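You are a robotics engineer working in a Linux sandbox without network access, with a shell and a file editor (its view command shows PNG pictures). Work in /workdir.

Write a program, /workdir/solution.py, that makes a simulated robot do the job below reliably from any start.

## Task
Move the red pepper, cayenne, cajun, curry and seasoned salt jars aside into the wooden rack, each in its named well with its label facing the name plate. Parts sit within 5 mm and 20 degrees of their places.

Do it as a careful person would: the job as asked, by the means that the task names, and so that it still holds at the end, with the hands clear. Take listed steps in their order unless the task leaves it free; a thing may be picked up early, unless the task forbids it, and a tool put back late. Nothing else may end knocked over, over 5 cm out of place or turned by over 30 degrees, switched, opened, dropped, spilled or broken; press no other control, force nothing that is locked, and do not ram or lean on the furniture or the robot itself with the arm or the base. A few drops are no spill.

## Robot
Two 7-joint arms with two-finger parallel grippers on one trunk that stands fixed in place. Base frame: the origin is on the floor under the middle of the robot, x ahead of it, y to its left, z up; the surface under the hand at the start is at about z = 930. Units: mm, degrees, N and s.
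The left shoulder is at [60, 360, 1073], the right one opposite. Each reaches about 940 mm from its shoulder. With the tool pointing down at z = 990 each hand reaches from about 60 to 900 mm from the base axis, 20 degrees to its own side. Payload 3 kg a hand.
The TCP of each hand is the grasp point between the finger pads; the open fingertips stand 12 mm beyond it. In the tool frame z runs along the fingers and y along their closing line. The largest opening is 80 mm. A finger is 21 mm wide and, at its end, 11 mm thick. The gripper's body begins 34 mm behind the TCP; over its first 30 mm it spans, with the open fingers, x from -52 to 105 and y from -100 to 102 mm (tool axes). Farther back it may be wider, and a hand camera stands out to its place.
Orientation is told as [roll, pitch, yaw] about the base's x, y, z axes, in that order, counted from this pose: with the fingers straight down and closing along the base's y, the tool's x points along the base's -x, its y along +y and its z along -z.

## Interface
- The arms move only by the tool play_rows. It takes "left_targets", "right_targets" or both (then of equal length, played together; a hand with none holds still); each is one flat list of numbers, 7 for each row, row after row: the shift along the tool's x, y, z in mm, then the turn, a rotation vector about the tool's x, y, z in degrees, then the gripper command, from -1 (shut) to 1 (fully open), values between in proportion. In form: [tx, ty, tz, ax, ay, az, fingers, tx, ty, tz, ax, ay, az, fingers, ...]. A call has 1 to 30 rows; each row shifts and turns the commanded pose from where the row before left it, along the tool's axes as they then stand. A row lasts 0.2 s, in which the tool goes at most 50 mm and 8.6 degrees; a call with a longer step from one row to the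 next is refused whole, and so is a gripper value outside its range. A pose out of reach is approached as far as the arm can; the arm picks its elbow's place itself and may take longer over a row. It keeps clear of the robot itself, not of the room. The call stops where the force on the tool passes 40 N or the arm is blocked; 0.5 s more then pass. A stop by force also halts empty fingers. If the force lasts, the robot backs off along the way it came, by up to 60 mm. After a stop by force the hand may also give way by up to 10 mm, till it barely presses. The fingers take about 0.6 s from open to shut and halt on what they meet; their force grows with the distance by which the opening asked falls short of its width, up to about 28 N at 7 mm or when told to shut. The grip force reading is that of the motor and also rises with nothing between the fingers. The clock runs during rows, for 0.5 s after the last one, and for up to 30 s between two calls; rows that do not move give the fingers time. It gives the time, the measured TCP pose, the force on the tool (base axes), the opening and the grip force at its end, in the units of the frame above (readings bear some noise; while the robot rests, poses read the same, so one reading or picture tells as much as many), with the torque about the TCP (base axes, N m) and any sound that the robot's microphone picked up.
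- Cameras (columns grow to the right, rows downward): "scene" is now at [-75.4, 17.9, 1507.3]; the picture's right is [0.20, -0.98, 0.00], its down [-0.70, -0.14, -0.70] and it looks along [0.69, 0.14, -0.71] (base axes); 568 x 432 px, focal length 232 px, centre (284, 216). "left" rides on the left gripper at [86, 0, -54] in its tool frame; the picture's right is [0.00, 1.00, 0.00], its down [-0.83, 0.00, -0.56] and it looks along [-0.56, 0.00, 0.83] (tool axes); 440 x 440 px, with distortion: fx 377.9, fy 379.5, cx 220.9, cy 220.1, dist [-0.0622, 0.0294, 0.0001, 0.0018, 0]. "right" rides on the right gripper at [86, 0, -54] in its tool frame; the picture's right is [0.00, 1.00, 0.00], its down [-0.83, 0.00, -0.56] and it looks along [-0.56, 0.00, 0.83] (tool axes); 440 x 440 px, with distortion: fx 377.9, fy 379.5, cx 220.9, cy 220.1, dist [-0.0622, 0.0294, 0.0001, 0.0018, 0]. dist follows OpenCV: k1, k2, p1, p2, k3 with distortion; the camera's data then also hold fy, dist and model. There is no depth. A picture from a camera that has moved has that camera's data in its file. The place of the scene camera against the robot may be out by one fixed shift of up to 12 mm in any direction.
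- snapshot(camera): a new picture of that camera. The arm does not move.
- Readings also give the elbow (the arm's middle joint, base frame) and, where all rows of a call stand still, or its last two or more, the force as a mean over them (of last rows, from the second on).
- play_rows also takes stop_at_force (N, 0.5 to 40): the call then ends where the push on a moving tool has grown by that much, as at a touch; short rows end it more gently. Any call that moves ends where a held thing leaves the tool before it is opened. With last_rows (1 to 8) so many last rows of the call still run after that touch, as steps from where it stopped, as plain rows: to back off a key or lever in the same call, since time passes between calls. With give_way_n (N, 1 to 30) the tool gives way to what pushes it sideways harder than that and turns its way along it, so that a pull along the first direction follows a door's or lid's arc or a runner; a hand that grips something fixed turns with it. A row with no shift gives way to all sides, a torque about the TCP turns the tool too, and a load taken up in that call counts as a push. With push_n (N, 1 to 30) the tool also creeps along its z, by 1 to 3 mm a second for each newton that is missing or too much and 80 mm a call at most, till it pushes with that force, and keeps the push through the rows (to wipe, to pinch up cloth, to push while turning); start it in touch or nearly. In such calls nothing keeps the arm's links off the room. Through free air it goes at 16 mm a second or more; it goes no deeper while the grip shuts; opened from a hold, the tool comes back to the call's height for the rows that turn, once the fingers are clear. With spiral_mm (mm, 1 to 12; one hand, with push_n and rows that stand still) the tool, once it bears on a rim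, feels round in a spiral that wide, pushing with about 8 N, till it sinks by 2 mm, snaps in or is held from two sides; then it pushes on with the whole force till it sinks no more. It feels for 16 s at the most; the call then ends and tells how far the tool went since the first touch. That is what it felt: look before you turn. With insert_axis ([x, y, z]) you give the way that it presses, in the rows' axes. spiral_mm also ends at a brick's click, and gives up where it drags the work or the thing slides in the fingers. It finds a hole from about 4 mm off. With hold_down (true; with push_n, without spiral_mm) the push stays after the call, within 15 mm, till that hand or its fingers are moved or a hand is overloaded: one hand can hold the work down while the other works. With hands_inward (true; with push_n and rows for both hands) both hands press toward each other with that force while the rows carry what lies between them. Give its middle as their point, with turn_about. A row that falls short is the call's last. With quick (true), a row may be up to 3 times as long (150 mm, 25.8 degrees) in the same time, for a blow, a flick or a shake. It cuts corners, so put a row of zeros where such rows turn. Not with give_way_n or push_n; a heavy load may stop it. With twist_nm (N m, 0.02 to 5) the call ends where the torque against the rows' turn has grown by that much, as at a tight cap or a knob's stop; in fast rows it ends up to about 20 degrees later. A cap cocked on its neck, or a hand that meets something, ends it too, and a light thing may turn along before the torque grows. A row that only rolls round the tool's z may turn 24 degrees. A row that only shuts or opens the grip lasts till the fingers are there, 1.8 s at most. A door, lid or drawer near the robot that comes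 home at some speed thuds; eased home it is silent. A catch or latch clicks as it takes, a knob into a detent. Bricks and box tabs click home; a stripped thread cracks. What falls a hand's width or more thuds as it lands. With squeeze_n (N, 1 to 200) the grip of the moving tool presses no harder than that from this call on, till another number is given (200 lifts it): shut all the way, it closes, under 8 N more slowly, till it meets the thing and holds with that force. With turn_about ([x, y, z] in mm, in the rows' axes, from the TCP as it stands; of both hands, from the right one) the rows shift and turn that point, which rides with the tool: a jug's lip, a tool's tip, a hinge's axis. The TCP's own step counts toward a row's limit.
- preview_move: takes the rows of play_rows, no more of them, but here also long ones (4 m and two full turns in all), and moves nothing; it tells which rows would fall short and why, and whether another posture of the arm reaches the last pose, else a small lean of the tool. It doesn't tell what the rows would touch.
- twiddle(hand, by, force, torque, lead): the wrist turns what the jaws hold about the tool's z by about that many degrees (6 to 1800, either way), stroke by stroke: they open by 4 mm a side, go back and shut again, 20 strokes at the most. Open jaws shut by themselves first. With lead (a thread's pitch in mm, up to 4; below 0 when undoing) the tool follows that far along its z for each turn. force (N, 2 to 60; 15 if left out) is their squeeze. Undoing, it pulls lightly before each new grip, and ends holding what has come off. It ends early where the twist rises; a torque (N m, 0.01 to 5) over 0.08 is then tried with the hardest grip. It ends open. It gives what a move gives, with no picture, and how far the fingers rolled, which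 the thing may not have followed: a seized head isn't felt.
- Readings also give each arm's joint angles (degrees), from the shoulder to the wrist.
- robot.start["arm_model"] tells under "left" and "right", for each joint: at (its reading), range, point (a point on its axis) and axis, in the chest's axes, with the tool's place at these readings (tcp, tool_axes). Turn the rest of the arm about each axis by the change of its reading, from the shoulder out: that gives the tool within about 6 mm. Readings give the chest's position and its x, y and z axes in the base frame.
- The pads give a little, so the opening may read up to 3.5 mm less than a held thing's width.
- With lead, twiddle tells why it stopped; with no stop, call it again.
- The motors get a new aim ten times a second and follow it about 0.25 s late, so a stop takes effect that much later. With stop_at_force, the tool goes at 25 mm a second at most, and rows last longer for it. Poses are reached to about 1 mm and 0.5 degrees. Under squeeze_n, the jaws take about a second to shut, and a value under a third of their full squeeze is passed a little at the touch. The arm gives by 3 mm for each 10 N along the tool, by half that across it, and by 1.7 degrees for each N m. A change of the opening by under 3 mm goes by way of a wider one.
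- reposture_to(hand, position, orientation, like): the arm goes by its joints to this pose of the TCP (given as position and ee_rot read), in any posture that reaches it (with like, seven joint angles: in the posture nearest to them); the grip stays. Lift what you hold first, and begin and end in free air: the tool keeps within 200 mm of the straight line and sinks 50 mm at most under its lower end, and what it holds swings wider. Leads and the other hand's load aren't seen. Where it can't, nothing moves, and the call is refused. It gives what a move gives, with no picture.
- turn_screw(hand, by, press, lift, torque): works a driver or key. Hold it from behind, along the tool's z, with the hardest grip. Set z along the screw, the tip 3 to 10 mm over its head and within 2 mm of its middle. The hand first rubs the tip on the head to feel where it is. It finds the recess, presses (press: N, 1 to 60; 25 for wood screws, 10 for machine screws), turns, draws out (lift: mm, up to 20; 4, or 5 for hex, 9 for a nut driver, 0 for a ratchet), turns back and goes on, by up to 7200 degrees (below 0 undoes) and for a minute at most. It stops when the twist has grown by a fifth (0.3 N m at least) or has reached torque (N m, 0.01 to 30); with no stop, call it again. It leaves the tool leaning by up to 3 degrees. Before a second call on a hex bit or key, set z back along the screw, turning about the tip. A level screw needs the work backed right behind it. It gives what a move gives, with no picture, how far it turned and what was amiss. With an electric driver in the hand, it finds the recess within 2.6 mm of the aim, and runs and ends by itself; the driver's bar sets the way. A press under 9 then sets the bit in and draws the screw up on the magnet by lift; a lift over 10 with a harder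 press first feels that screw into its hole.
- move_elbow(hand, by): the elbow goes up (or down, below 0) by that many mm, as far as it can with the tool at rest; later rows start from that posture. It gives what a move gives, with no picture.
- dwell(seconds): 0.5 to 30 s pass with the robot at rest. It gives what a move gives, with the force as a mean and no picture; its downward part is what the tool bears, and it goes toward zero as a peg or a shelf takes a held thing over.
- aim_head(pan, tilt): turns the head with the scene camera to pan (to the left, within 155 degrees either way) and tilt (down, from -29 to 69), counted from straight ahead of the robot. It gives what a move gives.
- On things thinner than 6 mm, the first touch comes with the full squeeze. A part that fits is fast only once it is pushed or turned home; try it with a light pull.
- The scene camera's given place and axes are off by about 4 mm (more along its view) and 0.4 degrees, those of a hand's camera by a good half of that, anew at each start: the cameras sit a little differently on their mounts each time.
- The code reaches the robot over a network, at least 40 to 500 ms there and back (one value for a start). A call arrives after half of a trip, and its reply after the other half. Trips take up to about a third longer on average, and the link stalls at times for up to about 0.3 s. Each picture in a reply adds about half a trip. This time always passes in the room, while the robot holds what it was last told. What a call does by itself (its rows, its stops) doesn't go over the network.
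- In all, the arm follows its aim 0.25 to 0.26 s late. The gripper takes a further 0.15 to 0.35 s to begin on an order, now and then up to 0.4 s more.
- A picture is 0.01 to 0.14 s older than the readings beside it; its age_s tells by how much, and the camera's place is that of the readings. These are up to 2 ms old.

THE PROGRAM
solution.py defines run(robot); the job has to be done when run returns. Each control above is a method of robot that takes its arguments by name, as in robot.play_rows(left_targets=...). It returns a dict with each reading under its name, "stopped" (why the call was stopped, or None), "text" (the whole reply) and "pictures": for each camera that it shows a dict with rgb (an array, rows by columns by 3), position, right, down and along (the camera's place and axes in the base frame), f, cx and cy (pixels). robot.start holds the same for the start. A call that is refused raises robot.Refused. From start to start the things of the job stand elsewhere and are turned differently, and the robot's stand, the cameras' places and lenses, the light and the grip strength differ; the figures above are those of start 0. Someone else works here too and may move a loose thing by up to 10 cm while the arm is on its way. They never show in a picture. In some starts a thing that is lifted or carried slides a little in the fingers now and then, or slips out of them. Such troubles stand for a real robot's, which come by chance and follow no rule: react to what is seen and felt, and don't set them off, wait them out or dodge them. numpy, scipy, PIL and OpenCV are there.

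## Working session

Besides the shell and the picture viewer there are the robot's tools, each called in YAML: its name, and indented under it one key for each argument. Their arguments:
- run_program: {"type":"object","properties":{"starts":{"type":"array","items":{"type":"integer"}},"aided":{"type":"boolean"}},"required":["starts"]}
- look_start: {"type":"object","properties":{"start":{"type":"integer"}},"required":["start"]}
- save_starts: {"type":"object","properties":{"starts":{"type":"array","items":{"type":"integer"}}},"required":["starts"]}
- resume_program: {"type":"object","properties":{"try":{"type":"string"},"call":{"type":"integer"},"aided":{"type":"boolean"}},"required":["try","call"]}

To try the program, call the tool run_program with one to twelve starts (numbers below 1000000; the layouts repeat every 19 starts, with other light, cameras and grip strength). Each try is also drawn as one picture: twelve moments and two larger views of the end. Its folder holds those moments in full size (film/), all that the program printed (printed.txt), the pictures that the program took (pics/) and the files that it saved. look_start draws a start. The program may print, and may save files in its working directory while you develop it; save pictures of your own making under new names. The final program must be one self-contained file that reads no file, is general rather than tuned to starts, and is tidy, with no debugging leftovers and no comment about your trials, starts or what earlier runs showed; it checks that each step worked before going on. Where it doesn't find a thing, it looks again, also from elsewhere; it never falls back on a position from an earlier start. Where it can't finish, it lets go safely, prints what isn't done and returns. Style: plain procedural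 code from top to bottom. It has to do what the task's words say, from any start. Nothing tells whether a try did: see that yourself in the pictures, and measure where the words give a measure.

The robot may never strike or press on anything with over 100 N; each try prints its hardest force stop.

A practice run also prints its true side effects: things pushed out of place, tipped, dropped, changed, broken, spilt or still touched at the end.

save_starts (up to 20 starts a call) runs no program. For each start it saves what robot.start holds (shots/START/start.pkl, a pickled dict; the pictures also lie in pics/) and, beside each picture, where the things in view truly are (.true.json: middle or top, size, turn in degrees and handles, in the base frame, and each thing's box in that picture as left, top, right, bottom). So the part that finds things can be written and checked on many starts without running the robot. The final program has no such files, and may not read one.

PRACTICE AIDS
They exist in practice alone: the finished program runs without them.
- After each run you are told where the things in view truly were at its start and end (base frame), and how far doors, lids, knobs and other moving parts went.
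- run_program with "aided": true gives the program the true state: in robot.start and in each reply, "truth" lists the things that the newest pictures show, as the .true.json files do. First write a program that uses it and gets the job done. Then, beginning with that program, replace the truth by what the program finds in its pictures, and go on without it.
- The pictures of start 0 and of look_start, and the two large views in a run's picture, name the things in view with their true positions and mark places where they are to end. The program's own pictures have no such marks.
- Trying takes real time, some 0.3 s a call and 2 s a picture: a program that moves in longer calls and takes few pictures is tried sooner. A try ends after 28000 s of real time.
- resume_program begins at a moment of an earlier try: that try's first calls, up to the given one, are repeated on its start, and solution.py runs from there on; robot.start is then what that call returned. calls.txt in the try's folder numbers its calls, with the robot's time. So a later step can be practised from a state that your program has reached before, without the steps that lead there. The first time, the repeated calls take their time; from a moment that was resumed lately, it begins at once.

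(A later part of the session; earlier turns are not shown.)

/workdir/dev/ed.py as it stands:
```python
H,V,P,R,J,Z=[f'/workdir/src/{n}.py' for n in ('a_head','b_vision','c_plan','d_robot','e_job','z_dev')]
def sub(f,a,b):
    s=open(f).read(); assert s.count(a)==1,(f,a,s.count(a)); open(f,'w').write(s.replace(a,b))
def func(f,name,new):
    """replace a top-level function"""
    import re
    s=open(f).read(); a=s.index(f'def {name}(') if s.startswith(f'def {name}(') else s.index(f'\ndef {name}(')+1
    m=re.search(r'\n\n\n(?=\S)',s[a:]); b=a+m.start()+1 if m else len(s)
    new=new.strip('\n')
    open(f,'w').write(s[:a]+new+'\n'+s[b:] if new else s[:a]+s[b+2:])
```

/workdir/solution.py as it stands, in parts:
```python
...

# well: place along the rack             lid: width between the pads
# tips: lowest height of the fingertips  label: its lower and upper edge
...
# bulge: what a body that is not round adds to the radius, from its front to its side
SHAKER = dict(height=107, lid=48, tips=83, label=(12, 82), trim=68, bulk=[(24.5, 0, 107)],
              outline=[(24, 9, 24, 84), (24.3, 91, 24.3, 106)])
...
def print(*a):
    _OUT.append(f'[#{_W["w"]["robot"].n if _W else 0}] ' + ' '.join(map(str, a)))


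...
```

```bash
cd /workdir && cat src/b_vision.py
```

```text
# ---------------------------------------------------------------- camera views

def turn(axis, degrees):
    """Rotation matrix about a unit axis."""
    return Rotation.from_rotvec(np.asarray(axis) * degrees, degrees=True).as_matrix()


def make_view(picture, hand, arm):
    """Undistort a hand camera's picture; note where it was taken and what the fingers leave free."""
    lens = np.array([[picture["f"], 0, picture["cx"]], [0, picture["fy"], picture["cy"]], [0, 0, 1]])
    maps = cv2.initUndistortRectifyMap(lens, np.array(picture["dist"]), None, LENS,
                                       (PIXELS, PIXELS), cv2.CV_32FC1)
    rgb = cv2.remap(picture["rgb"], *maps, cv2.INTER_CUBIC, borderMode=cv2.BORDER_REPLICATE)
    axes = Rotation.from_matrix([picture["right"], picture["down"], picture["along"]]).as_matrix()
    rows, columns = np.indices((PIXELS, PIXELS))
    free = ((rows < 308) | (abs(columns - CENTRE) < 1.45 * arm["opening"])).astype(np.uint8)
    return dict(hand=hand, rgb=rgb, axes=axes, eye=arm["pose"][:3] + arm["axes"] @ CAMERA_PLACE, free=free)


def corrected(view, errors):
    """The view with its camera shifted and turned on its mount, by six numbers."""
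    axes = Rotation.from_rotvec(errors[3:], degrees=True).as_matrix() @ view["axes"]
    return dict(view, axes=axes, eye=view["eye"] + errors[:3] @ view["axes"])


def log_colour(rgb):
    """Log brightness, red over green and blue over green."""
    log = np.log(rgb.astype(np.float32) + 12)
    return np.dstack([log.mean(2), log[..., 0] - log[..., 1], log[..., 2] - log[..., 1]])


def counter_colour(views):
    """The commonest colour in the views, which serves as the camera's grey card."""
    return np.median([np.median(log_colour(v["rgb"][:300:3, ::3]), (0, 1)) for v in views], 0)


def developed(view, camera):
    """The view with the camera's calibration and colour balance applied."""
    return dict(corrected(view, camera["errors"]), colour=log_colour(view["rgb"]) - camera["grey"])


def project(view, points):
    """Pixel coordinates of points."""
    seen = (points - view["eye"]) @ view["axes"].T
    return seen[..., :2] / np.maximum(seen[..., 2:], 1) * FOCAL + CENTRE


def on_counter(view, pixels, height):
    """Where the rays of pixels meet a level plane."""
    rays = np.column_stack([(pixels - CENTRE) / FOCAL, np.ones(len(pixels))]) @ view["axes"]
    return view["eye"] + rays * ((height - view["eye"][2]) / rays[:, 2:])


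def plan_homography(view, height, step):
    """Maps cells of a level grid over the counter to pixels."""
    corner = np.array([GRID_X[0], GRID_Y[0], height]) - view["eye"]
    return LENS @ view["axes"] @ np.column_stack([[step, 0, 0], [0, step, 0], corner])


def warp(image, homography, size, how=cv2.INTER_LINEAR):
    return cv2.warpPerspective(image, homography, size, flags=how | cv2.WARP_INVERSE_MAP)


def from_above(view, image, height, step=CELL):
    """An image laid on a level plane, and where on that plane the camera has a steep view."""
    size = (int(len(GRID_X) * CELL / step), int(len(GRID_Y) * CELL / step))
    homography = plan_homography(view, height, step)
    x = GRID_X[0] + step * np.arange(size[0])[None] - view["eye"][0]
    y = GRID_Y[0] + step * np.arange(size[1])[:, None] - view["eye"][1]
    drop, along = view["eye"][2] - height, view["axes"][2]
    steep = (np.hypot(x, y) < 1.6 * drop) & (x * along[0] + y * along[1] > drop * along[2])
    return warp(image, homography, size), steep & (warp(view["free"], homography, size) > 0)


def grain_matches(views):
    """Pixel pairs that show the same patch of the counter in two views."""
    step, plans = 1.25, []
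    for view in views:
        grey, seen = from_above(view, cv2.cvtColor(view["rgb"], cv2.COLOR_RGB2GRAY), COUNTER, step)
        grey = cv2.GaussianBlur(grey.astype(np.float32), (0, 0), 1) + 15
        grain = np.clip(128 + 80 * np.log(grey / cv2.GaussianBlur(grey, (0, 0), 8)), 0, 255)
        plans.append((grain.astype(np.uint8), cv2.erode(seen.astype(np.uint8), np.ones((31, 31))),
                      plan_homography(view, COUNTER, step)))
    matches = []
    for i, j in itertools.combinations(range(len(views)), 2):
        spots = 24 * np.argwhere((plans[i][1] & plans[j][1])[::24, ::24])[:, ::-1].astype(np.float32)
        if len(spots) < 15:
            continue
        moved, found, error = cv2.calcOpticalFlowPyrLK(plans[i][0], plans[j][0], spots, None,
                                                       winSize=(23, 23), maxLevel=2)
        good = (found.ravel() > 0) & (error.ravel() < 9) & (np.linalg.norm(moved - spots, axis=1) < 10)
        if good.sum() >= 12:
            matches.append((i, j, cv2.perspectiveTransform(spots[None, good], plans[i][2])[0],
                            cv2.perspectiveTransform(moved[None, good], plans[j][2])[0]))
    return matches


def calibrate(views):
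    """Corrections and grey cards of both cameras, such that all views agree on the counter."""
    matches = grain_matches(views)

    def mismatch(errors):
        moved = [corrected(v, errors[:6] if v["hand"] == "left" else errors[6:]) for v in views]
        gaps = [(on_counter(moved[i], a, COUNTER) - on_counter(moved[j], b, COUNTER))[:, :2].ravel()
                for i, j, a, b in matches]
        return np.concatenate(gaps + [0.3 * errors])

    solved = least_squares(mismatch, np.zeros(12), loss="cauchy", f_scale=0.5).x.reshape(2, 6)
    return {hand: dict(errors=errors, grey=counter_colour([v for v in views if v["hand"] == hand]))
            for hand, errors in zip(SIDE, solved)}


# ---------------------------------------------------------------- clutter map

def stereo(first, second):
    """Two depth maps from a pair of views taken side by side."""
    if (second["eye"] - first["eye"]) @ first["axes"][0] < 0:
        first, second = second, first
    base = np.linalg.norm(second["eye"] - first["eye"])
    right = (second["eye"] - first["eye"]) / base
    down = np.cross(first["axes"][2], right)
    down /= np.linalg.norm(down)
    axes = np.array([right, down, np.cross(right, down)])
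    images, free = [], []
    for view in (first, second):
        homography = LENS @ view["axes"] @ axes.T @ np.linalg.inv(LENS)
        images.append(warp(cv2.GaussianBlur(view["rgb"], (0, 0), 0.7), homography, (PIXELS, PIXELS)))
        free.append(warp(view["free"], homography, (PIXELS, PIXELS)) > 0)
    span = 144
    matcher = cv2.StereoSGBM_create(0, span, 5, P1=400, P2=2400, uniquenessRatio=8, preFilterCap=31,
                                    speckleWindowSize=80, speckleRange=2, mode=cv2.STEREO_SGBM_MODE_HH)

    def disparity(*pair):
        return matcher.compute(*[np.pad(image, ((0, 0), (span, 0), (0, 0))) for image in pair])[:, span:] / 16

    shifts = [disparity(*images), disparity(images[1][:, ::-1], images[0][:, ::-1])[:, ::-1]]
    rows, columns = np.indices((PIXELS, PIXELS))
    maps = []
    for k, view in enumerate((first, second)):
        twin = np.rint(columns + (2 * k - 1) * shifts[k]).astype(int)
        good = (twin >= 0) & (twin < PIXELS) & (shifts[k] > 5) & free[k]
        twin = np.clip(twin, 0, PIXELS - 1)
        good &= free[1 - k][rows, twin] & (abs(shifts[1 - k][rows, twin] - shifts[k]) < 1.2)
        grey = cv2.cvtColor(images[k], cv2.COLOR_RGB2GRAY).astype(np.float32)
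        detail = cv2.blur(abs(cv2.Sobel(grey, -1, 1, 0)), (11, 11)) / (cv2.blur(grey, (11, 11)) + 30)
        depth = np.where(good, FOCAL * base / np.maximum(shifts[k], 1), np.inf).astype(np.float32)
        depth = np.where(good & (detail > 0.048), cv2.erode(depth, np.ones((3, 3))), 0)
        maps.append(dict(axes=axes, eye=view["eye"], depth=depth, base=base))
    return maps


def height_map(pairs):
    """For each cell the top of what is seen solid, the foot of what is seen free, and whether it is bare."""
    passes = np.zeros((len(GRID_Z), len(GRID_Y), len(GRID_X)), np.uint8)
    hits = np.zeros_like(passes)
    floor = np.zeros(passes.shape[1:], np.uint8)
    for depths in (m for pair in pairs for m in stereo(*pair)):
        eye, along = depths["eye"], depths["axes"][2]
        level = (GRID_X[None] - eye[0]) * along[0] + (GRID_Y[:, None] - eye[1]) * along[1]
        for k, z in enumerate([COUNTER, *GRID_Z], -1):
            seen = warp(depths["depth"], plan_homography(depths, z, CELL), level.shape[::-1], cv2.INTER_NEAREST)
            own = (level + (z - eye[2]) * along[2]).astype(np.float32)
            slack = 4 + own * own * np.float32(0.5 / FOCAL / depths["base"])
            valid = (seen > 0) & (own > 40)
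            hit = valid & (abs(seen - own) < slack)
            if k < 0:
                floor += hit
            else:
                hits[k] += hit
                passes[k] += valid & (seen > own + slack)
    free = ndimage.minimum_filter1d((passes >= 2) & (passes > 2 * hits), 3, axis=0, origin=-1)
    solid = (hits >= 3) & (passes <= hits)
    under_free = np.where(free.any(0), GRID_Z[free.argmax(0)] - CELL, GRID_Z[-1])
    top = np.where(solid.any(0), GRID_Z[::-1][solid[::-1].argmax(0)], COUNTER)
    return dict(top=top, under_free=under_free, bare=ndimage.binary_closing(floor >= 2, iterations=2))


# ---------------------------------------------------------------- finding jars and rack

def jar_surface(jar):
    """Points, normals and areas of a jar's opaque surface, as rows by columns."""
    angle = 2 * np.pi * np.arange(COLUMNS) / COLUMNS
    outward = np.column_stack([np.cos(angle), np.sin(angle), 0 * angle])
    bulge = np.interp(np.arcsin(abs(outward[:, 1])), np.linspace(0, np.pi / 2, 7), jar.get("bulge", np.zeros(7)))
    points, normals, areas = [], [], []
    for r0, z0, r1, z1 in jar["outline"]:
        length = np.hypot(r1 - r0, z1 - z0)
        count = int(round(length / TEXEL))
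        for part in (np.arange(count) + 0.5) / count:
            radius = r0 + (r1 - r0) * part + bulge * (z0 < jar["label"][1])
            rise, shrink = (z1 - z0) / length, (r0 - r1) / length
            points.append(radius[:, None] * outward + (z0 + (z1 - z0) * part) * UP)
            normals.append(rise * outward + shrink * UP)
            areas.append(radius * 2 * np.pi / COLUMNS * length / count)
    return [np.array(part, np.float32) for part in (points, normals, areas)]


def rack_surface():
    """Points, normals and areas of the rack's top."""
    x, y = np.meshgrid(*[np.arange(1.5 - side / 2, side / 2 - 1, TEXEL) for side in RACK_SIZE[:2]], indexing="ij")
    points = np.dstack([x, y, np.full_like(x, RACK_SIZE[2])])
    return [np.array(part, np.float32) for part in (points, 0 * points + UP, 0 * x + TEXEL ** 2)]


def blur(image, sigma):
    return cv2.GaussianBlur(image, (0, 0), sigma)


def make_model(name):
    """What a jar or the rack looks like: its surface with the colours from the embedded picture."""
    points, normals, areas = jar_surface(JARS[name]) if name in JARS else rack_surface()
    coded = cv2.imdecode(np.frombuffer(base64.b64decode(SURFACES[name]), np.uint8), cv2.IMREAD_COLOR)
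    colours = ((coded - 128.0) / COLOUR_SCALE).astype(np.float32)
    printed, middle = np.ones_like(areas), RACK_SIZE[2] * UP
    if name in JARS:
        heights, (low, high) = points[..., 2], JARS[name]["label"]
        printed *= (heights > low) * (heights < high) * np.where(heights > JARS[name].get("trim", high), 0.15, 1)
        middle = JARS[name]["height"] / 2 * UP
    return dict(name=name, points=points, normals=normals, areas=areas, colours=colours, printed=printed,
                middle=middle, sheen=JARS.get(name, {}).get("sheen", 0))


def as_seen(model, view, place):
    """The model with the colours that a view shows on it, and without the parts that the view misses."""
    points = model["points"] @ place[0].T + place[1]
    pixels = project(view, points).astype(np.float32)
    shown = dot(unit(view["eye"] - points), model["normals"] @ place[0].T) > 0.2
    shown = np.float32(shown * cv2.remap(view["free"], pixels, None, cv2.INTER_NEAREST))
    colours = cv2.remap(np.float32(blur(view["colour"], 1.2)), pixels, None, cv2.INTER_LINEAR)
    return dict(model, colours=colours, areas=model["areas"] * shown, printed=shown, sheen=0)


def colour_evidence(seen, expected):
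    """Log odds that seen colours are the expected ones, paler or richer, rather than the grey counter."""
    miss = seen - expected
    richness = np.hypot(expected[..., 1], expected[..., 2]) + 1e-4
    along = (miss[..., 1] * expected[..., 1] + miss[..., 2] * expected[..., 2]) / richness
    across = (miss[..., 1] * expected[..., 2] - miss[..., 2] * expected[..., 1]) / richness
    ours = np.square(miss[..., 0] / 0.3) + np.square(along / (0.06 + 0.22 * richness)) + np.square(across / 0.07)
    grey = np.square(seen) @ np.float32([1 / 0.45 ** 2, 1 / 0.04 ** 2, 1 / 0.045 ** 2])
    return np.log((np.exp(-ours / 2) + 0.03) / (2.5 * np.exp(-grey / 2) + 0.08))


def middle_of(model, place):
    return place[1] + place[0] @ model["middle"]


def make_judge(model, views, near, smear, ceiling=40):
    """A function that rates places of the model close to `near` against views blurred by `smear` mm.

    The rating adds the evidence of the colours to the correlation of the printed detail; a lid's top
    may glare and never counts against. It falls where the thing would sink into the counter or float
    higher over it than the ceiling.
    """
    thin = 2 if smear > 2 else 1
    points, normals, areas, printed = (model[k][::thin, ::thin] for k in ("points", "normals", "areas", "printed"))
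    if abs(near[1][2] - COUNTER - WELL_FLOOR) < 3:
        areas = areas * (points[..., 2] > RACK_SIZE[2] - WELL_FLOOR + 3)
    colours = blur(model["colours"], max(smear / TEXEL, 0.3))[::thin, ::thin]
    shape, wide = areas.shape, (4 + 1.5 * smear) / TEXEL / thin
    points, normals = points.reshape(-1, 3), normals.reshape(-1, 3)
    emphasis = np.float32([1, 2, 2])
    glare = np.where((normals[:, 2] > 0.9) & (model["name"] in JARS), 0, -9).reshape(shape).astype(np.float32)
    images = []
    for view in views:
        scale = FOCAL / np.linalg.norm(view["eye"] - middle_of(model, near))
        image = blur(view["colour"], max(np.hypot(smear, 0.5) * scale, 0.5))
        images.append((np.dstack([image, view["free"].astype(np.float32)]), min(scale, 1.5)))

    def judge(place):
        rotation, foot = place
        sums = np.zeros(6)
        for view, (image, scale) in zip(views, images):
            axes = (view["axes"] @ rotation).T.astype(np.float32)
            rays = points @ axes + (view["axes"] @ (foot - view["eye"])).astype(np.float32)
            facing = -np.einsum("ij,ij->i", rays, normals @ axes) / np.sqrt(np.einsum("ij,ij->i", rays, rays))
            pixels = rays[:, :2] / np.maximum(rays[:, 2:], 1) * FOCAL + CENTRE
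            sample = cv2.remap(image, pixels.reshape(*shape, 2), None, cv2.INTER_LINEAR)
            facing = facing.reshape(shape)
            shown = areas * np.maximum(facing - 0.1, 0) * (sample[..., 3] > 0.99)
            weight, seen = shown * np.float32(scale ** 2), sample[..., :3].copy()
            gain = (weight * (seen[..., 0] - colours[..., 0])).sum() / (weight.sum() + 1)
            paled = colours * (1 - model["sheen"] * np.maximum(0.7 - facing, 0)[..., None])
            evidence = colour_evidence(seen, paled + np.float32([np.clip(gain, -0.6, 0.35), 0, 0]))
            evidence = np.maximum(evidence, glare)
            inked = (weight * printed)[..., None]
            spread = blur(inked, wide)[..., None] + 1e-6
            a, b = ((c - blur(c * inked, wide) / spread) * emphasis for c in (seen, colours))
            sums += [(weight * evidence).sum(), (inked * a * b).sum(), (inked * a * a).sum(),
                     (inked * b * b).sum(), weight.sum(), shown.sum() * thin ** 2]
        evidence, correlation = sums[0] / (sums[4] + 1), sums[1] / np.sqrt(sums[2] * sums[3] + 1e-6)
        lowest = (points @ rotation[2]).min() + foot[2] - COUNTER
        unsupported = max(-lowest - 3, 0, lowest - ceiling)
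        return (evidence / 3 + correlation) * min(1, sums[5] / 700) - 0.02 * unsupported

    return judge


def angle_between(place, other):
    return np.degrees(Rotation.from_matrix(place[0].T @ other[0]).magnitude())


def alike(place, other, shift, degrees):
    return np.linalg.norm(place[1] - other[1]) < shift and angle_between(place, other) < degrees


def nudged(model, place, twist):
    """The place shifted by twist[:3] and turned about the model's middle by twist[3:]."""
    rotation, foot = place
    turned = Rotation.from_rotvec(twist[3:], degrees=True).as_matrix() @ rotation
    return turned, foot + twist[:3] + (rotation - turned) @ model["middle"]


def freedoms(model, place, loose=False):
    """The ways in which a thing can shift and turn, as rows of twists: three if it stands, else six."""
    x, y, axis = place[0].T
    ways = [[1, 0, 0, 0, 0, 0], [0, 1, 0, 0, 0, 0], [0, 0, 0, *axis * (2.5 if model["name"] in JARS else 0.4)]]
    if loose or axis[2] < 0.9999:
        ways += [[0, 0, 1, 0, 0, 0], [0, 0, 0, *1.5 * x], [0, 0, 0, *1.5 * y]]
    return np.array(ways, float)


def polish(model, judge, place, ways, step, stiffness=0.0):
    """The best rated place near a given one; a stiffness holds it where the views tell little."""
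    simplex = step * np.vstack([np.zeros(len(ways)), np.eye(len(ways))])
    best = minimize(lambda x: stiffness * x @ x - judge(nudged(model, place, x @ ways)), simplex[0],
                    method="Nelder-Mead",
                    options=dict(initial_simplex=simplex, xatol=step / 12, fatol=0.01, maxfev=70 * len(ways)))
    return nudged(model, place, best.x @ ways)


def spun(place, step=15):
    """A jar's place at every turn about its axis."""
    return [(place[0] @ turn(UP, spin), place[1]) for spin in range(0, 360, step)]


def best_spin(model, views, place):
    """The place at which a jar's label fits best, and the lead of its rating over other turns."""
    rough, fine = (make_judge(model, views, place, smear) for smear in (1.5, 0.7))
    guesses = spun(place, 3)
    ratings = np.array([rough(guess) for guess in guesses])
    tops = np.flatnonzero(ratings == ndimage.maximum_filter1d(ratings, 9, mode="wrap"))
    fits = [polish(model, fine, guesses[k], freedoms(model, place)[:3], 0.8)
            for k in tops[np.argsort(-ratings[tops])[:4]]]
    best = max(fits, key=fine)
    return best, fine(best) - max([fine(rival) for rival in fits if angle_between(rival, best) > 8], default=0)


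def upright(place):
    """The place stood up on the counter, a well's floor or the rack's top, whichever is nearest."""
    levels = COUNTER + np.array([0, WELL_FLOOR, RACK_SIZE[2]])
    rotation = Rotation.align_vectors([UP], [place[0][:, 2]])[0].as_matrix() @ place[0]
    return rotation, np.array([*place[1][:2], levels[abs(levels - place[1][2]).argmin()]])


def sharpened(model, views, place):
    """The exact place of a thing near a rough one, with its rating and its lead over other turns.

    A jar counts as standing unless a leaning or lying one fits several views clearly better.
    """
    rough, fine = (make_judge(model, views, place, smear) for smear in (2.5, 0.7))
    place, lead = polish(model, rough, place, freedoms(model, place), 2.5), 1
    if model["name"] in JARS:
        place, lead = best_spin(model, views, place)
    if model["name"] in JARS and len(views) > 1:
        loose = place
        for judge, step in ((rough, 2.5), (fine, 0.8)):
            loose = polish(model, judge, loose, freedoms(model, loose, True), step)
        stood = [polish(model, fine, guess, freedoms(model, guess), 0.8) for guess in map(upright, (place, loose))]
        place = max(stood, key=fine)
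        if fine(loose) > fine(place) + 0.12:
            place, lead = best_spin(model, views, loose)
    place = polish(model, fine, place, freedoms(model, place), 0.8)
    return dict(place=place, rating=fine(place), lead=lead)


def best_views(views, point, count):
    """The nearest views that show a point, one from each standpoint."""
    chosen = []
    for view in sorted(views, key=lambda v: np.linalg.norm(v["eye"] - point)):
        column, row = np.rint(project(view, point)).astype(int)
        shown = 15 < column < PIXELS - 15 and 15 < row < PIXELS - 15
        if shown and all(np.linalg.norm(view["eye"] - other["eye"]) > 60 for other in chosen):
            chosen.append(view)
    return chosen[:count]


def best_fits(model, views, groups):
    """Fit the likeliest of each group of guesses about one spot; the two best fits at most."""
    rough = []
    for guesses in groups:
        near = best_views(views, middle_of(model, guesses[0]), 4)
        if near:
            judge = make_judge(model, near, guesses[0], 4)
            guesses = sorted(guesses, key=judge, reverse=True)[:60]
            shift = polish(model, judge, guesses[0], freedoms(model, guesses[0])[:2], 6)[1] - guesses[0][1]
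            guesses = sorted([(rotation, foot + shift) for rotation, foot in guesses], key=judge, reverse=True)
            place = max([polish(model, judge, guess, freedoms(model, guess), 4) for guess in guesses[:2]], key=judge)
            near = sorted(near, key=lambda view: -make_judge(model, [view], place, 4)(place))[:3]
            rough.append((make_judge(model, near, place, 4)(place), place, near))
    rough.sort(key=lambda entry: -entry[0])
    return [sharpened(model, near, place) for rating, place, near in rough[:2] if rating > 0.6]


def level_grid(height):
    """The cells of the grid as points at a height."""
    x, y = np.meshgrid(GRID_X, GRID_Y)
    return np.dstack([x, y, 0 * x + height])


def peaks(score, count, apart):
    """The cells of the highest local maxima of a map."""
    rows, columns = np.nonzero(score == ndimage.maximum_filter(score, int(2 * apart / CELL) + 1))
    order = np.argsort(-score[rows, columns])[:count]
    return [(rows[k], columns[k]) for k in order]


def rack_spots(model, views):
    """Rough places at which the views, laid on the level of the rack's top, show its colours."""
    layers = [from_above(view, view["colour"], COUNTER + RACK_SIZE[2]) for view in views]
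    plan = sum(image * seen[..., None] for image, seen in layers) / (sum(s for _, s in layers)[..., None] + 1e-3)
    emphasis, half = np.float32([0.25, 1, 1]), 40
    plan = np.pad(plan.astype(np.float32) * emphasis, ((half, half), (half, half), (0, 0)))
    top = blur(model["colours"], 1.5) * emphasis
    yaws, scores = np.arange(0, 360, 3), []
    for yaw in yaws:
        linear = turn(UP, -yaw)[1::-1, :2] * CELL / TEXEL
        affine = np.column_stack([linear, (np.array(top.shape[1::-1]) - 1) / 2 - linear @ [half, half]])
        template, mask = (cv2.warpAffine(image, affine, (2 * half + 1,) * 2, flags=cv2.WARP_INVERSE_MAP)
                          for image in (top, np.ones(top.shape[:2], np.float32)))
        scores.append(2 * cv2.matchTemplate(plan, template, cv2.TM_CCORR) / mask.sum()
                      - cv2.matchTemplate(np.square(plan).sum(2), mask, cv2.TM_CCORR) / mask.sum())
    best = np.argmax(scores, 0)
    return [(turn(UP, yaws[best[cell]]), level_grid(COUNTER)[cell]) for cell in peaks(np.max(scores, 0), 2, 40)]


def colour_bins(colours):
    """Index of each colour in a coarse colour cube."""
    cube = np.clip(np.rint(colours / [0.2, 0.04, 0.04]).astype(int) + 24, 0, 47)
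    return cube @ [48 * 48, 48, 1]


def colour_shares(bins, spread):
    counts = np.bincount(bins.ravel(), minlength=48 ** 3).reshape(48, 48, 48) / bins.size
    return ndimage.gaussian_filter(counts, spread).ravel()


def jar_spots(model, views, level, allowed, lying=False):
    """Points on a level at which the views show a jar's colours, each at its height if the jar stands."""
    cells = level_grid(level)
    bins = [colour_bins(blur(view["colour"], 1)[::2, ::2]) for view in views]
    common = colour_shares(np.array(bins), (1, 0.7, 0.7)) + 1e-5
    radii, heights = np.hypot(*model["points"][:, 0, :2].T), model["points"][:, 0, 2]
    walls = np.flatnonzero(model["normals"][:, 0, 2] < 0.5)
    total = weights = 0
    for band in [np.flatnonzero(model["printed"][:, 0])] if lying else np.array_split(walls, 6):
        shares = colour_shares(colour_bins(blur(model["colours"], 0.7)[band]), 1.5)
        odds = np.log(np.clip(shares / common, 0.2, 15)).astype(np.float32)
        radius, height = (0, 1.6 * radii.max()) if lying else (np.median(radii[band]), np.median(heights[band]))
        for view, image in zip(views, bins):
            points = cells + radius * unit((view["eye"] - cells) * [1, 1, 0]) + height * UP
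            pixels = project(view, points).astype(np.float32)
            seen = cv2.remap(view["free"], pixels, None, cv2.INTER_NEAREST)
            seen = seen * np.minimum(450 / np.linalg.norm(view["eye"] - points, axis=2), 1) ** 4
            total = total + seen * cv2.remap(blur(odds[image], 1), pixels / 2, None, cv2.INTER_LINEAR)
            weights = weights + seen
    prior = 0.3 if lying else 1.8
    score = np.where(allowed, blur((total - 1.6 * prior) / (weights + prior), 2), -9)
    return [cells[cell] for cell in peaks(score, 4, 25)]


def fallen(model, middle, tilts):
    """Guesses for a jar that leans or lies with its middle at a point."""
    rotations = [turn(UP, heading) @ turn([0, 1, 0], tilt) @ turn(UP, spin)
                 for tilt in tilts for heading in range(0, 360, 20) for spin in range(0, 360, 30)]
    return [(rotation, middle - rotation @ model["middle"]) for rotation in rotations]
```

```bash
cd /workdir && cat src/c_plan.py; cat dev/build.py
```

```text
# ---------------------------------------------------------------- tool poses, reach and clearance

def tool_axes(poses):
    """Rotation matrices of tool poses; a positive tilt leans the fingers away from the camera."""
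    yaw, tilt = np.radians(np.moveaxis(np.asarray(poses, float)[..., 3:], -1, 0))
    cy, sy, ct, st = np.cos(yaw), np.sin(yaw), np.cos(tilt), np.sin(tilt)
    return np.stack([np.stack([-ct * cy, -sy, st * cy], -1),
                     np.stack([-ct * sy, cy, st * sy], -1),
                     np.stack([-st, 0 * st, -ct], -1)], -2)


def as_pose(position, axes):
    """The tool poses nearest to given positions and rotation matrices."""
    yaw = np.arctan2(-axes[..., 0, 1], axes[..., 1, 1])
    tilt = np.arctan2(-axes[..., 2, 0], -axes[..., 2, 2])
    return np.concatenate([position, np.degrees(np.stack([yaw, tilt], -1))], -1)


def raised(poses, height):
    return poses + np.array([0, 0, height, 0, 0])


def backed_off(poses, distance):
    """Poses drawn back along the fingers."""
    return np.concatenate([poses[..., :3] - distance * tool_axes(poses)[..., 2], poses[..., 3:]], -1)


def unit(vectors):
    return vectors / (np.linalg.norm(vectors, axis=-1, keepdims=True) + 1e-9)


def dot(a, b):
    return (a * b).sum(-1)


def wrapped(angle, around=0):
    return around + (angle - around + 180) % 360 - 180


def bearing(world, hand, poses):
    """Direction from the shoulder to tool poses."""
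    offset = poses[..., :2] - world["shoulder"][hand][:2]
    return np.degrees(np.arctan2(offset[..., 1], offset[..., 0]))


def wound(world, hand, poses):
    """The poses with their yaw taken into the turn that the wrist can make."""
    poses = np.array(poses, float)
    poses[..., 3] = wrapped(poses[..., 3], bearing(world, hand, poses) - 45 * SIDE[hand])
    return poses


def posture(world, hand, poses):
    """Wrist and elbow with the elbow up, and the least slack to a limit of the arm in degrees or mm."""
    upper_arm, forearm, forearm_skew, wrist_back, wrist_aside = 326.6, 392.8, np.radians(12.1), 207, 88
    shoulder, axes = world["shoulder"][hand], tool_axes(poses)
    along = axes[..., 2]
    ahead = unit((poses[..., :3] - shoulder) * [1, 1, 0])
    for _ in range(4):
        aside = unit(ahead - dot(ahead, along)[..., None] * along)
        wrist = poses[..., :3] - wrist_back * along - wrist_aside * aside
        span = np.linalg.norm(wrist - shoulder, axis=-1)
        out = unit(wrist - shoulder)
        over = unit(UP - out[..., 2:] * out)
        bend = np.arccos(np.clip((span ** 2 + forearm ** 2 - upper_arm ** 2) / (2 * span * forearm), -1, 1))[..., None]
        elbow = wrist - forearm * (np.cos(bend) * out - np.sin(bend) * over)
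        ahead = np.cos(bend + forearm_skew) * out - np.sin(bend + forearm_skew) * over
    flex = np.degrees(np.arccos(np.clip(-dot(ahead, along), -1, 1)))
    twist = np.degrees(np.arctan2(-dot(axes[..., 0], np.cross(aside, along)), -dot(axes[..., 0], aside)))
    twist = wrapped(twist, poses[..., 3] - bearing(world, hand, poses))
    from_own, from_other = (np.linalg.norm(wrist[..., :2] - shoulder[:2] * [1, side], axis=-1) for side in (1, -1))
    slack = np.min([704 - span, from_own - 170, from_other - 270, wrist[..., 0] - 150,
                    162 - flex, flex - 10, 150 - abs(twist + 45 * SIDE[hand])], 0)
    return wrist, elbow, slack


def box_points(xs, ys, zs, step):
    """Points on the faces of a box, as rows of x, y, z and a radius of zero."""
    lines = [np.linspace(low, high, int(np.ceil((high - low) / step)) + 1) for low, high in (xs, ys, zs)]
    grid = np.array(list(itertools.product(*lines)))
    outer = ((grid == grid.min(0)) | (grid == grid.max(0))).any(1)
    return np.pad(grid[outer], ((0, 0), (0, 1)))


HAND_BODY = np.vstack([box_points((-31, 31), (-102, 102), (-100, -34), 23),
                       box_points((-54, -30), (-18, 18), (-100, -45), 24),
                       box_points((66, 106), (-14, 14), (-100, -48), 20),
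                       [(0, y, -73, 50) for y in (-55, 55)],
                       [(0, y, z, 27) for y in (-70, -35, 35, 70) for z in (-110, -140)],
                       [(0, 0, z, 47) for z in range(-140, -290, -35)], [(48, 0, -100, 15)]])


def hand_points(opening):
    """The hand with its fingers at an opening, as rows of x, y, z, radius in tool axes."""
    fingers = [(x, side * (opening / 2 + thick), z, 0) for side in (-1, 1) for x in (-11, 0, 11)
               for z, thick in ((12, 0), (12, 12), (0, 13), (-10, 14), (-20, 20), (-30, 26))]
    return np.vstack([HAND_BODY, fingers])


def jar_points(name, place):
    """Points round a jar, as rows of x, y, z, radius."""
    angle = np.arange(0, 2 * np.pi, np.pi / 6)
    rings = [np.column_stack([r * np.cos(angle), r * np.sin(angle), 0 * angle + z])
             for r, low, high in JARS[name]["bulk"] for z in np.linspace(low, high, 4)]
    return np.pad(np.vstack(rings + [np.zeros(3)]) @ place[0].T + place[1], ((0, 0), (0, 1)))


def jar_distance(name, place, points):
    offset = points - place[1]
    along = offset @ place[0][:, 2]
    across = np.sqrt(np.maximum(dot(offset, offset) - along ** 2, 0))
    gaps = [(across - r, abs(along - (low + high) / 2) - (high - low) / 2) for r, low, high in JARS[name]["bulk"]]
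    return np.min([np.hypot(np.maximum(a, 0), np.maximum(b, 0)) + np.minimum(np.maximum(a, b), 0) for a, b in gaps], 0)


def rack_distance(place, points):
    beyond = abs((points - place[1]) @ place[0] - RACK_SIZE * UP / 2) - RACK_SIZE / 2
    return np.linalg.norm(np.maximum(beyond, 0), axis=-1) + np.minimum(beyond.max(-1), 0)


def map_clutter(world):
    """Keep the distance to all that the height map shows besides the known jars and the rack.

    Space that no view saw counts as filled up to the height of the solid things near it.
    """
    top, under_free = world["map"]["top"], world["map"]["under_free"]
    for name, place in world["places"].items():
        cells = level_grid(place[1][2] + 20)
        gap = jar_distance(name, place, cells) if name in JARS else rack_distance(place, cells)
        own_top = place[1][2] + (JARS[name]["height"] if name in JARS else RACK_SIZE[2])
        for heights in (top, under_free):
            heights[(gap < 4) | ((gap < 20) & (heights < own_top + 25))] = COUNTER
    solid = ndimage.grey_opening(top, 2)
    heights = np.maximum(solid, np.minimum(under_free, ndimage.maximum_filter(solid, 25) + 15))
    heights = ndimage.grey_opening(np.where(heights > COUNTER + 30, heights, COUNTER), 2)
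    world["clutter"] = ndimage.distance_transform_edt(GRID_Z[:, None, None] > heights, CELL).astype(np.float32)


def distance(world, points, but=()):
    """Distance of points from the clutter and from the known things, except those named."""
    cells = (points[..., ::-1] - [GRID_Z[0], GRID_Y[0], GRID_X[0]]) / CELL
    gap = ndimage.map_coordinates(world["clutter"], np.moveaxis(cells, -1, 0), order=1, mode="nearest") - 3
    gap = gap + np.maximum(points[..., 2] - GRID_Z[-1], 0)
    for name, place in world["places"].items():
        if name not in but:
            gap = np.minimum(gap, jar_distance(name, place, points) if name in JARS else rack_distance(place, points))
    return gap


def clearance(world, hand, poses, parts, but=()):
    """Least gap between the arm with the given tool parts and the room, for each pose."""
    points = poses[:, None, :3] + np.einsum("nij,pj->npi", tool_axes(poses), parts[:, :3])
    gaps = np.minimum(distance(world, points, but), points[..., 2] - COUNTER) - parts[:, 3]
    wrist, elbow, _ = posture(world, hand, poses)
    links = wrist[:, None] + np.linspace(0, 0.6, 5)[:, None] * (elbow - wrist)[:, None]
    return np.minimum(gaps.min(1), distance(world, links, but).min(1) - 75)


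# ---------------------------------------------------------------- planning

def travel(start, goal):
    """Length of a move in mm, counting a degree as 3 mm."""
    step = goal - start
    return max(np.linalg.norm(step[:3]), 3 * np.linalg.norm(step[3:]))


def passable(world, hand, path, parts, margin, but):
    """Whether the arm can follow straight moves through the poses with a margin all round."""
    poses = np.vstack([np.linspace(a, b, int(travel(a, b) / 14) + 2) for a, b in zip(path, path[1:])])
    slack = posture(world, hand, poses)[2]
    if slack.min() < min(0, slack[0] - 1, slack[-1] - 1):
        return False
    return all(clearance(world, hand, part, parts, but).min() >= margin for part in (poses[::4], poses))


def route(world, hand, start, goal, parts, but=(), climb=1.0):
    """Poses from start to goal that keep clear, short and low ones first; None if there is no way."""
    ends = clearance(world, hand, np.array([start, goal]), parts, but).min()
    level = max(start[2], goal[2])
    paths = [[start, goal]]
    for height in level + np.array([0, 40, 90, 150, 220, 300]):
        first, last = raised(start, height - start[2]), raised(goal, height - goal[2])
        paths.append([start, first, last, goal])
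        for x, y, part in itertools.product(range(350, 700, 75), range(-450, 560, 100), (0, 0.5, 1)):
            via = np.array([x, y, height, *(first + part * (last - first))[3:]])
            paths += [[start, first, via, last, goal], [start, via, goal]]
            if part != 0.5:
                paths.append([start, first, via, np.array([x, y, height, *(last + first - via)[3:]]), last, goal])
    paths.sort(key=lambda path: sum(map(travel, path, path[1:])) + 10 * len(path)
               + climb * (max(pose[2] for pose in path) - level) + 100 * ill_repute(world, np.array(path)).sum())
    for margin in (min(18, ends - 1), min(8, ends - 2)):
        for path in paths[:1500]:
            if passable(world, hand, path, parts, margin, but):
                return [b for a, b in zip(path, path[1:]) if travel(a, b) > 0.01]
    return None


def well_place(world, name):
    """Where a jar is to end."""
    rotation, foot = world["places"]["rack"]
    return rotation, foot + rotation @ [WELL_ROW, JARS[name]["well"], WELL_FLOOR]


def grips(name, place):
    """Tool poses that take a jar by its lid, the closing line level and across the jar."""
    axis = place[0][:, 2]
    heading = np.degrees(np.arctan2(axis[1], axis[0]))
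    yaws = np.arange(0, 360, 7.5) if axis[2] > 0.99 else heading + np.array([0, 180])
    tilts = (-45, -30, -15, 0, 12, 24, 36, 48, 60) if axis[2] > 0.99 else np.arange(-60, 61, 7.5)
    poses = np.array([(0, 0, 0, yaw, tilt) for yaw in yaws for tilt in tilts], float)
    axes = tool_axes(poses)
    depth = JARS[name]["tips"] + 12 * abs(axes[..., 2] @ axis) + 10.5 * abs(axes[..., 0] @ axis)
    poses[:, :3] = place[1] + depth[:, None] * axis
    return poses


def in_hand(arm, place):
    """A place as seen in an arm's tool axes."""
    return arm["axes"].T @ place[0], (place[1] - arm["pose"][:3]) @ arm["axes"]


def carried(arm, hold):
    """Where a jar is that an arm holds in a given way."""
    return arm["axes"] @ hold[0], arm["pose"][:3] + arm["axes"] @ hold[1]


def delivered(poses, place, goal):
    """The tool poses that take a jar, held at `poses` in its place, to a goal."""
    rotation = goal[0] @ place[0].T
    return as_pose((poses[..., :3] - place[1]) @ rotation.T + goal[1], rotation @ tool_axes(poses))


def ill_repute(world, poses):
    """An extra cost for poses like those that a hand has failed to reach."""
    gaps = (poses[:, None] - np.reshape(world["shunned"], (-1, 5))) / [50, 50, 80, 40, 30]
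    return 4 * np.exp(-dot(gaps, gaps)).sum(1)


def station_cost(world, hand, name, poses, opening):
    """How awkward it is to take or leave a jar with the hand at each of the poses."""
    stages = [poses, raised(poses, 20), raised(poses, LIFT), backed_off(poses, 30), backed_off(poses, STAND_OFF)]
    slack = np.min([posture(world, hand, stage)[2] for stage in stages], 0)
    cost = np.full(len(poses), np.inf)
    able = (slack > 0) & (abs(poses[:, 4]) < 62)
    if able.any():
        gap = np.min([clearance(world, hand, stage[able], hand_points(opening), [name]) for stage in stages], 0)
        tilt = poses[able, 4]
        cost[able] = (np.where(gap > -2, 3 * np.exp((2.5 - np.minimum(gap, 40)) / 8) + np.maximum(3 - gap, 0), np.inf)
                      + 1.5 * np.exp(-slack[able] / 12) + np.square((tilt - 4) / np.where(tilt < 4, 30, 42)))
    return cost + ill_repute(world, poses)


def best_leg(world, name, goals):
    """The least awkward way for one hand to take a jar to one of the goals: cost, hand, grip, goal."""
    place, best = world["places"][name], (np.inf, None, None, None)
    for hand in SIDE:
        picks = wound(world, hand, grips(name, place))
        costs = station_cost(world, hand, name, picks, JARS[name]["lid"] + GRIP_PLAY)
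        picks, costs = picks[costs < np.inf], costs[costs < np.inf]
        for goal in goals if len(picks) else ():
            drops = wound(world, hand, delivered(picks, place, goal))
            total = costs + station_cost(world, hand, name, drops, JARS[name]["lid"] + RELEASE_PLAY)
            total += abs(drops[:, 3] - picks[:, 3]) / 600 + np.linalg.norm(goal[1] - place[1]) / 1000
            if total.min() < best[0]:
                best = total.min(), hand, picks[total.argmin()], goal
    return best


def resting_places(world, name):
    """Places for a jar on roomy spots of bare counter where both hands can work."""
    cells = level_grid(COUNTER)
    x, y = cells[..., 0], cells[..., 1]
    room = distance(world, cells + 20 * UP, [name])
    room = np.minimum(room, ndimage.distance_transform_edt(world["map"]["bare"] | (room < 30), CELL))
    reach = np.maximum(*[np.hypot(x - shoulder[0], y - shoulder[1]) for shoulder in world["shoulder"].values()])
    score = np.minimum(room, 110) - 0.6 * np.maximum(reach - 620, 0) - np.maximum(400 - x, 0) - abs(y) / 20
    return [place for cell in peaks(score, 3, 50) if room[cell] > JARS[name]["bulk"][0][0] + 15
            for place in spun((np.eye(3), cells[cell]), 90)]


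def plan_leg(world, name, rested):
    """The cost, hand, grip and goal of a jar's next leg: to its well, or first to a spot on the counter."""
    direct = best_leg(world, name, [well_place(world, name)])
    if direct[0] < (EASY_LEG if not rested else np.inf):
        return direct
    detour = best_leg(world, name, resting_places(world, name))
    return direct if direct[0] < detour[0] + 1.5 else detour


def viewpoint(world, target, hands, span, headings, but):
    """A hand and tool pose whose camera has a clear, slanting view of a point, across earlier headings."""
    best = (np.inf, None, None)
    for hand in hands:
        poses = np.array([(0, 0, 0, yaw, tilt) for yaw in range(0, 360, 15) for tilt in (-10, 5, 20)] * 2, float)
        spans = np.repeat([span, 1.35 * span], len(poses) // 2)
        axes = tool_axes(poses)
        eyes = target - spans[:, None] * (axes @ CAMERA_ALONG)
        poses[:, :3] = eyes - axes @ CAMERA_PLACE
        poses = wound(world, hand, poses)
        sight = target + np.linspace(0.1, 0.7, 10)[:, None] * (eyes - target)[:, None]
        cost = (np.exp(-np.minimum(distance(world, sight, but).min(1), 60) / 20) * 3
                + np.square((poses[:, 4] - 8) / 25) + spans / span + 0.3 * hands.index(hand)
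                + np.linalg.norm((poses - world["arms"][hand]["pose"])[:, 3:], axis=1) / 200
                + ill_repute(world, poses))
        for heading in headings:
            apart = wrapped(poses[:, 3] - heading)
            cost += np.square(np.cos(np.radians(apart))) + 2 * np.exp(-np.square(apart / 40))
        cost[(posture(world, hand, poses)[2] < 10) | (clearance(world, hand, poses, hand_points(80)) < 30)] = np.inf
        if cost.min() < best[0]:
            best = cost.min(), hand, poses[cost.argmin()]
    return best[1:]
import sys,glob,pickle,base64,textwrap,numpy as np,cv2
def build(dev=False,out='/workdir/solution.py'):
    tex=pickle.load(open('/workdir/dev/tex.pkl','rb'))
    s=''.join(open(f).read() for f in sorted(glob.glob('/workdir/src/[a-y]_*.py')))
    s+='\n\n# ---------------------------------------------------------------- surface pictures (PNG, log colours)\n\nSURFACES = {\n'
    for n,t in tex.items():
        q=np.clip(np.rint(t*np.array([70.,120,120])/2)*2+128,0,255).astype('u1')
        b=base64.b64encode(cv2.imencode('.png',q,[cv2.IMWRITE_PNG_COMPRESSION,9])[1].tobytes()).decode()
        s+=f'    "{n}": """\n'+'\n'.join(textwrap.wrap(b,116))+'""",\n'
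    s+='}\n'
    if dev: s+=open('/workdir/src/z_dev.py').read()
    if dev and 'events' in sys.argv: s+='\nKINDS=%r\n'%sys.argv[sys.argv.index('events')+1:]+open('/workdir/src/zz_events.py').read()
    open(out,'w').write(s)
if __name__=='__main__':
    build(False,'/workdir/dev/sol.py')
    if 'dev' in sys.argv: build(True)
    if 'final' in sys.argv: build(False)
```

```bash
cd /workdir && cp -r src src_v4 && python3 - <<'E'
import sys; sys.path.insert(0,'dev')
from ed import *
old=open(H).read()
a=old.index('# well: place along the rack'); b=old.index('SHAKER = dict')
new='''# The jars, with heights counted from the foot:
#   well     place along the rack
#   lid      width between the pads
#   tips     lowest height of the fingertips
#   label    its lower and upper edge; above `trim` it is a repeating border
#   bulk     cylinders (radius, from, to) that the jar fills
#   outline  lines (r0, z0, r1, z1) of the opaque parts
#   bulge    what a body that is not round adds to the radius, from its front to its side
#   sheen    how much bare glass pales the colours when seen aslant
'''
open(H,'w').write(old[:a]+new+old[b:])
E
python3 dev/build.py final && python3 - <<'E'
import ast,re
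s=open('/workdir/solution.py').read()
print('lines',s.count('\n'),'longest',max(map(len,s.splitlines())))
t=ast.parse(s)
code=s[:s.index('SURFACES = {')]
names=[n.name for n in t.body if isinstance(n,(ast.FunctionDef,ast.ClassDef))]
for n in t.body:
    if isinstance(n,ast.Assign):
        for x in ast.walk(n.targets[0]):
            if isinstance(x,ast.Name): names.append(x.id)
print('unused',[n for n in names if len(re.findall(r'\b'+n+r'\b',code))<2])
for f in [n for n in t.body if isinstance(n,ast.FunctionDef)]:
    st={x.id for x in ast.walk(f) if isinstance(x,ast.Name) and isinstance(x.ctx,ast.Store)}|{a.arg for a in f.args.args}
    ld={x.id for x in ast.walk(f) if isinstance(x,ast.Name) and isinstance(x.ctx,ast.Load)}
    u=st-ld-{'_'}
    if u: print(f.name,u)
print([w for w in ('truth','open(','pickle','EVENT','time.') if w in code])
E
ls runs/017_start83; tail -5 runs/017_start83/printed.txt; python3 -m pyflakes solution.py 2>&1 | head
```

```text
lines 1809 longest 119
unused ['run', 'SURFACES']
[]
calls.txt
film
film.png
log.pkl
log.txt
pics
printed.txt
solution.py
[#242] calls 242 pictures 92 sim 504.0 cpu 72
python3.13: No module named pyflakes
```

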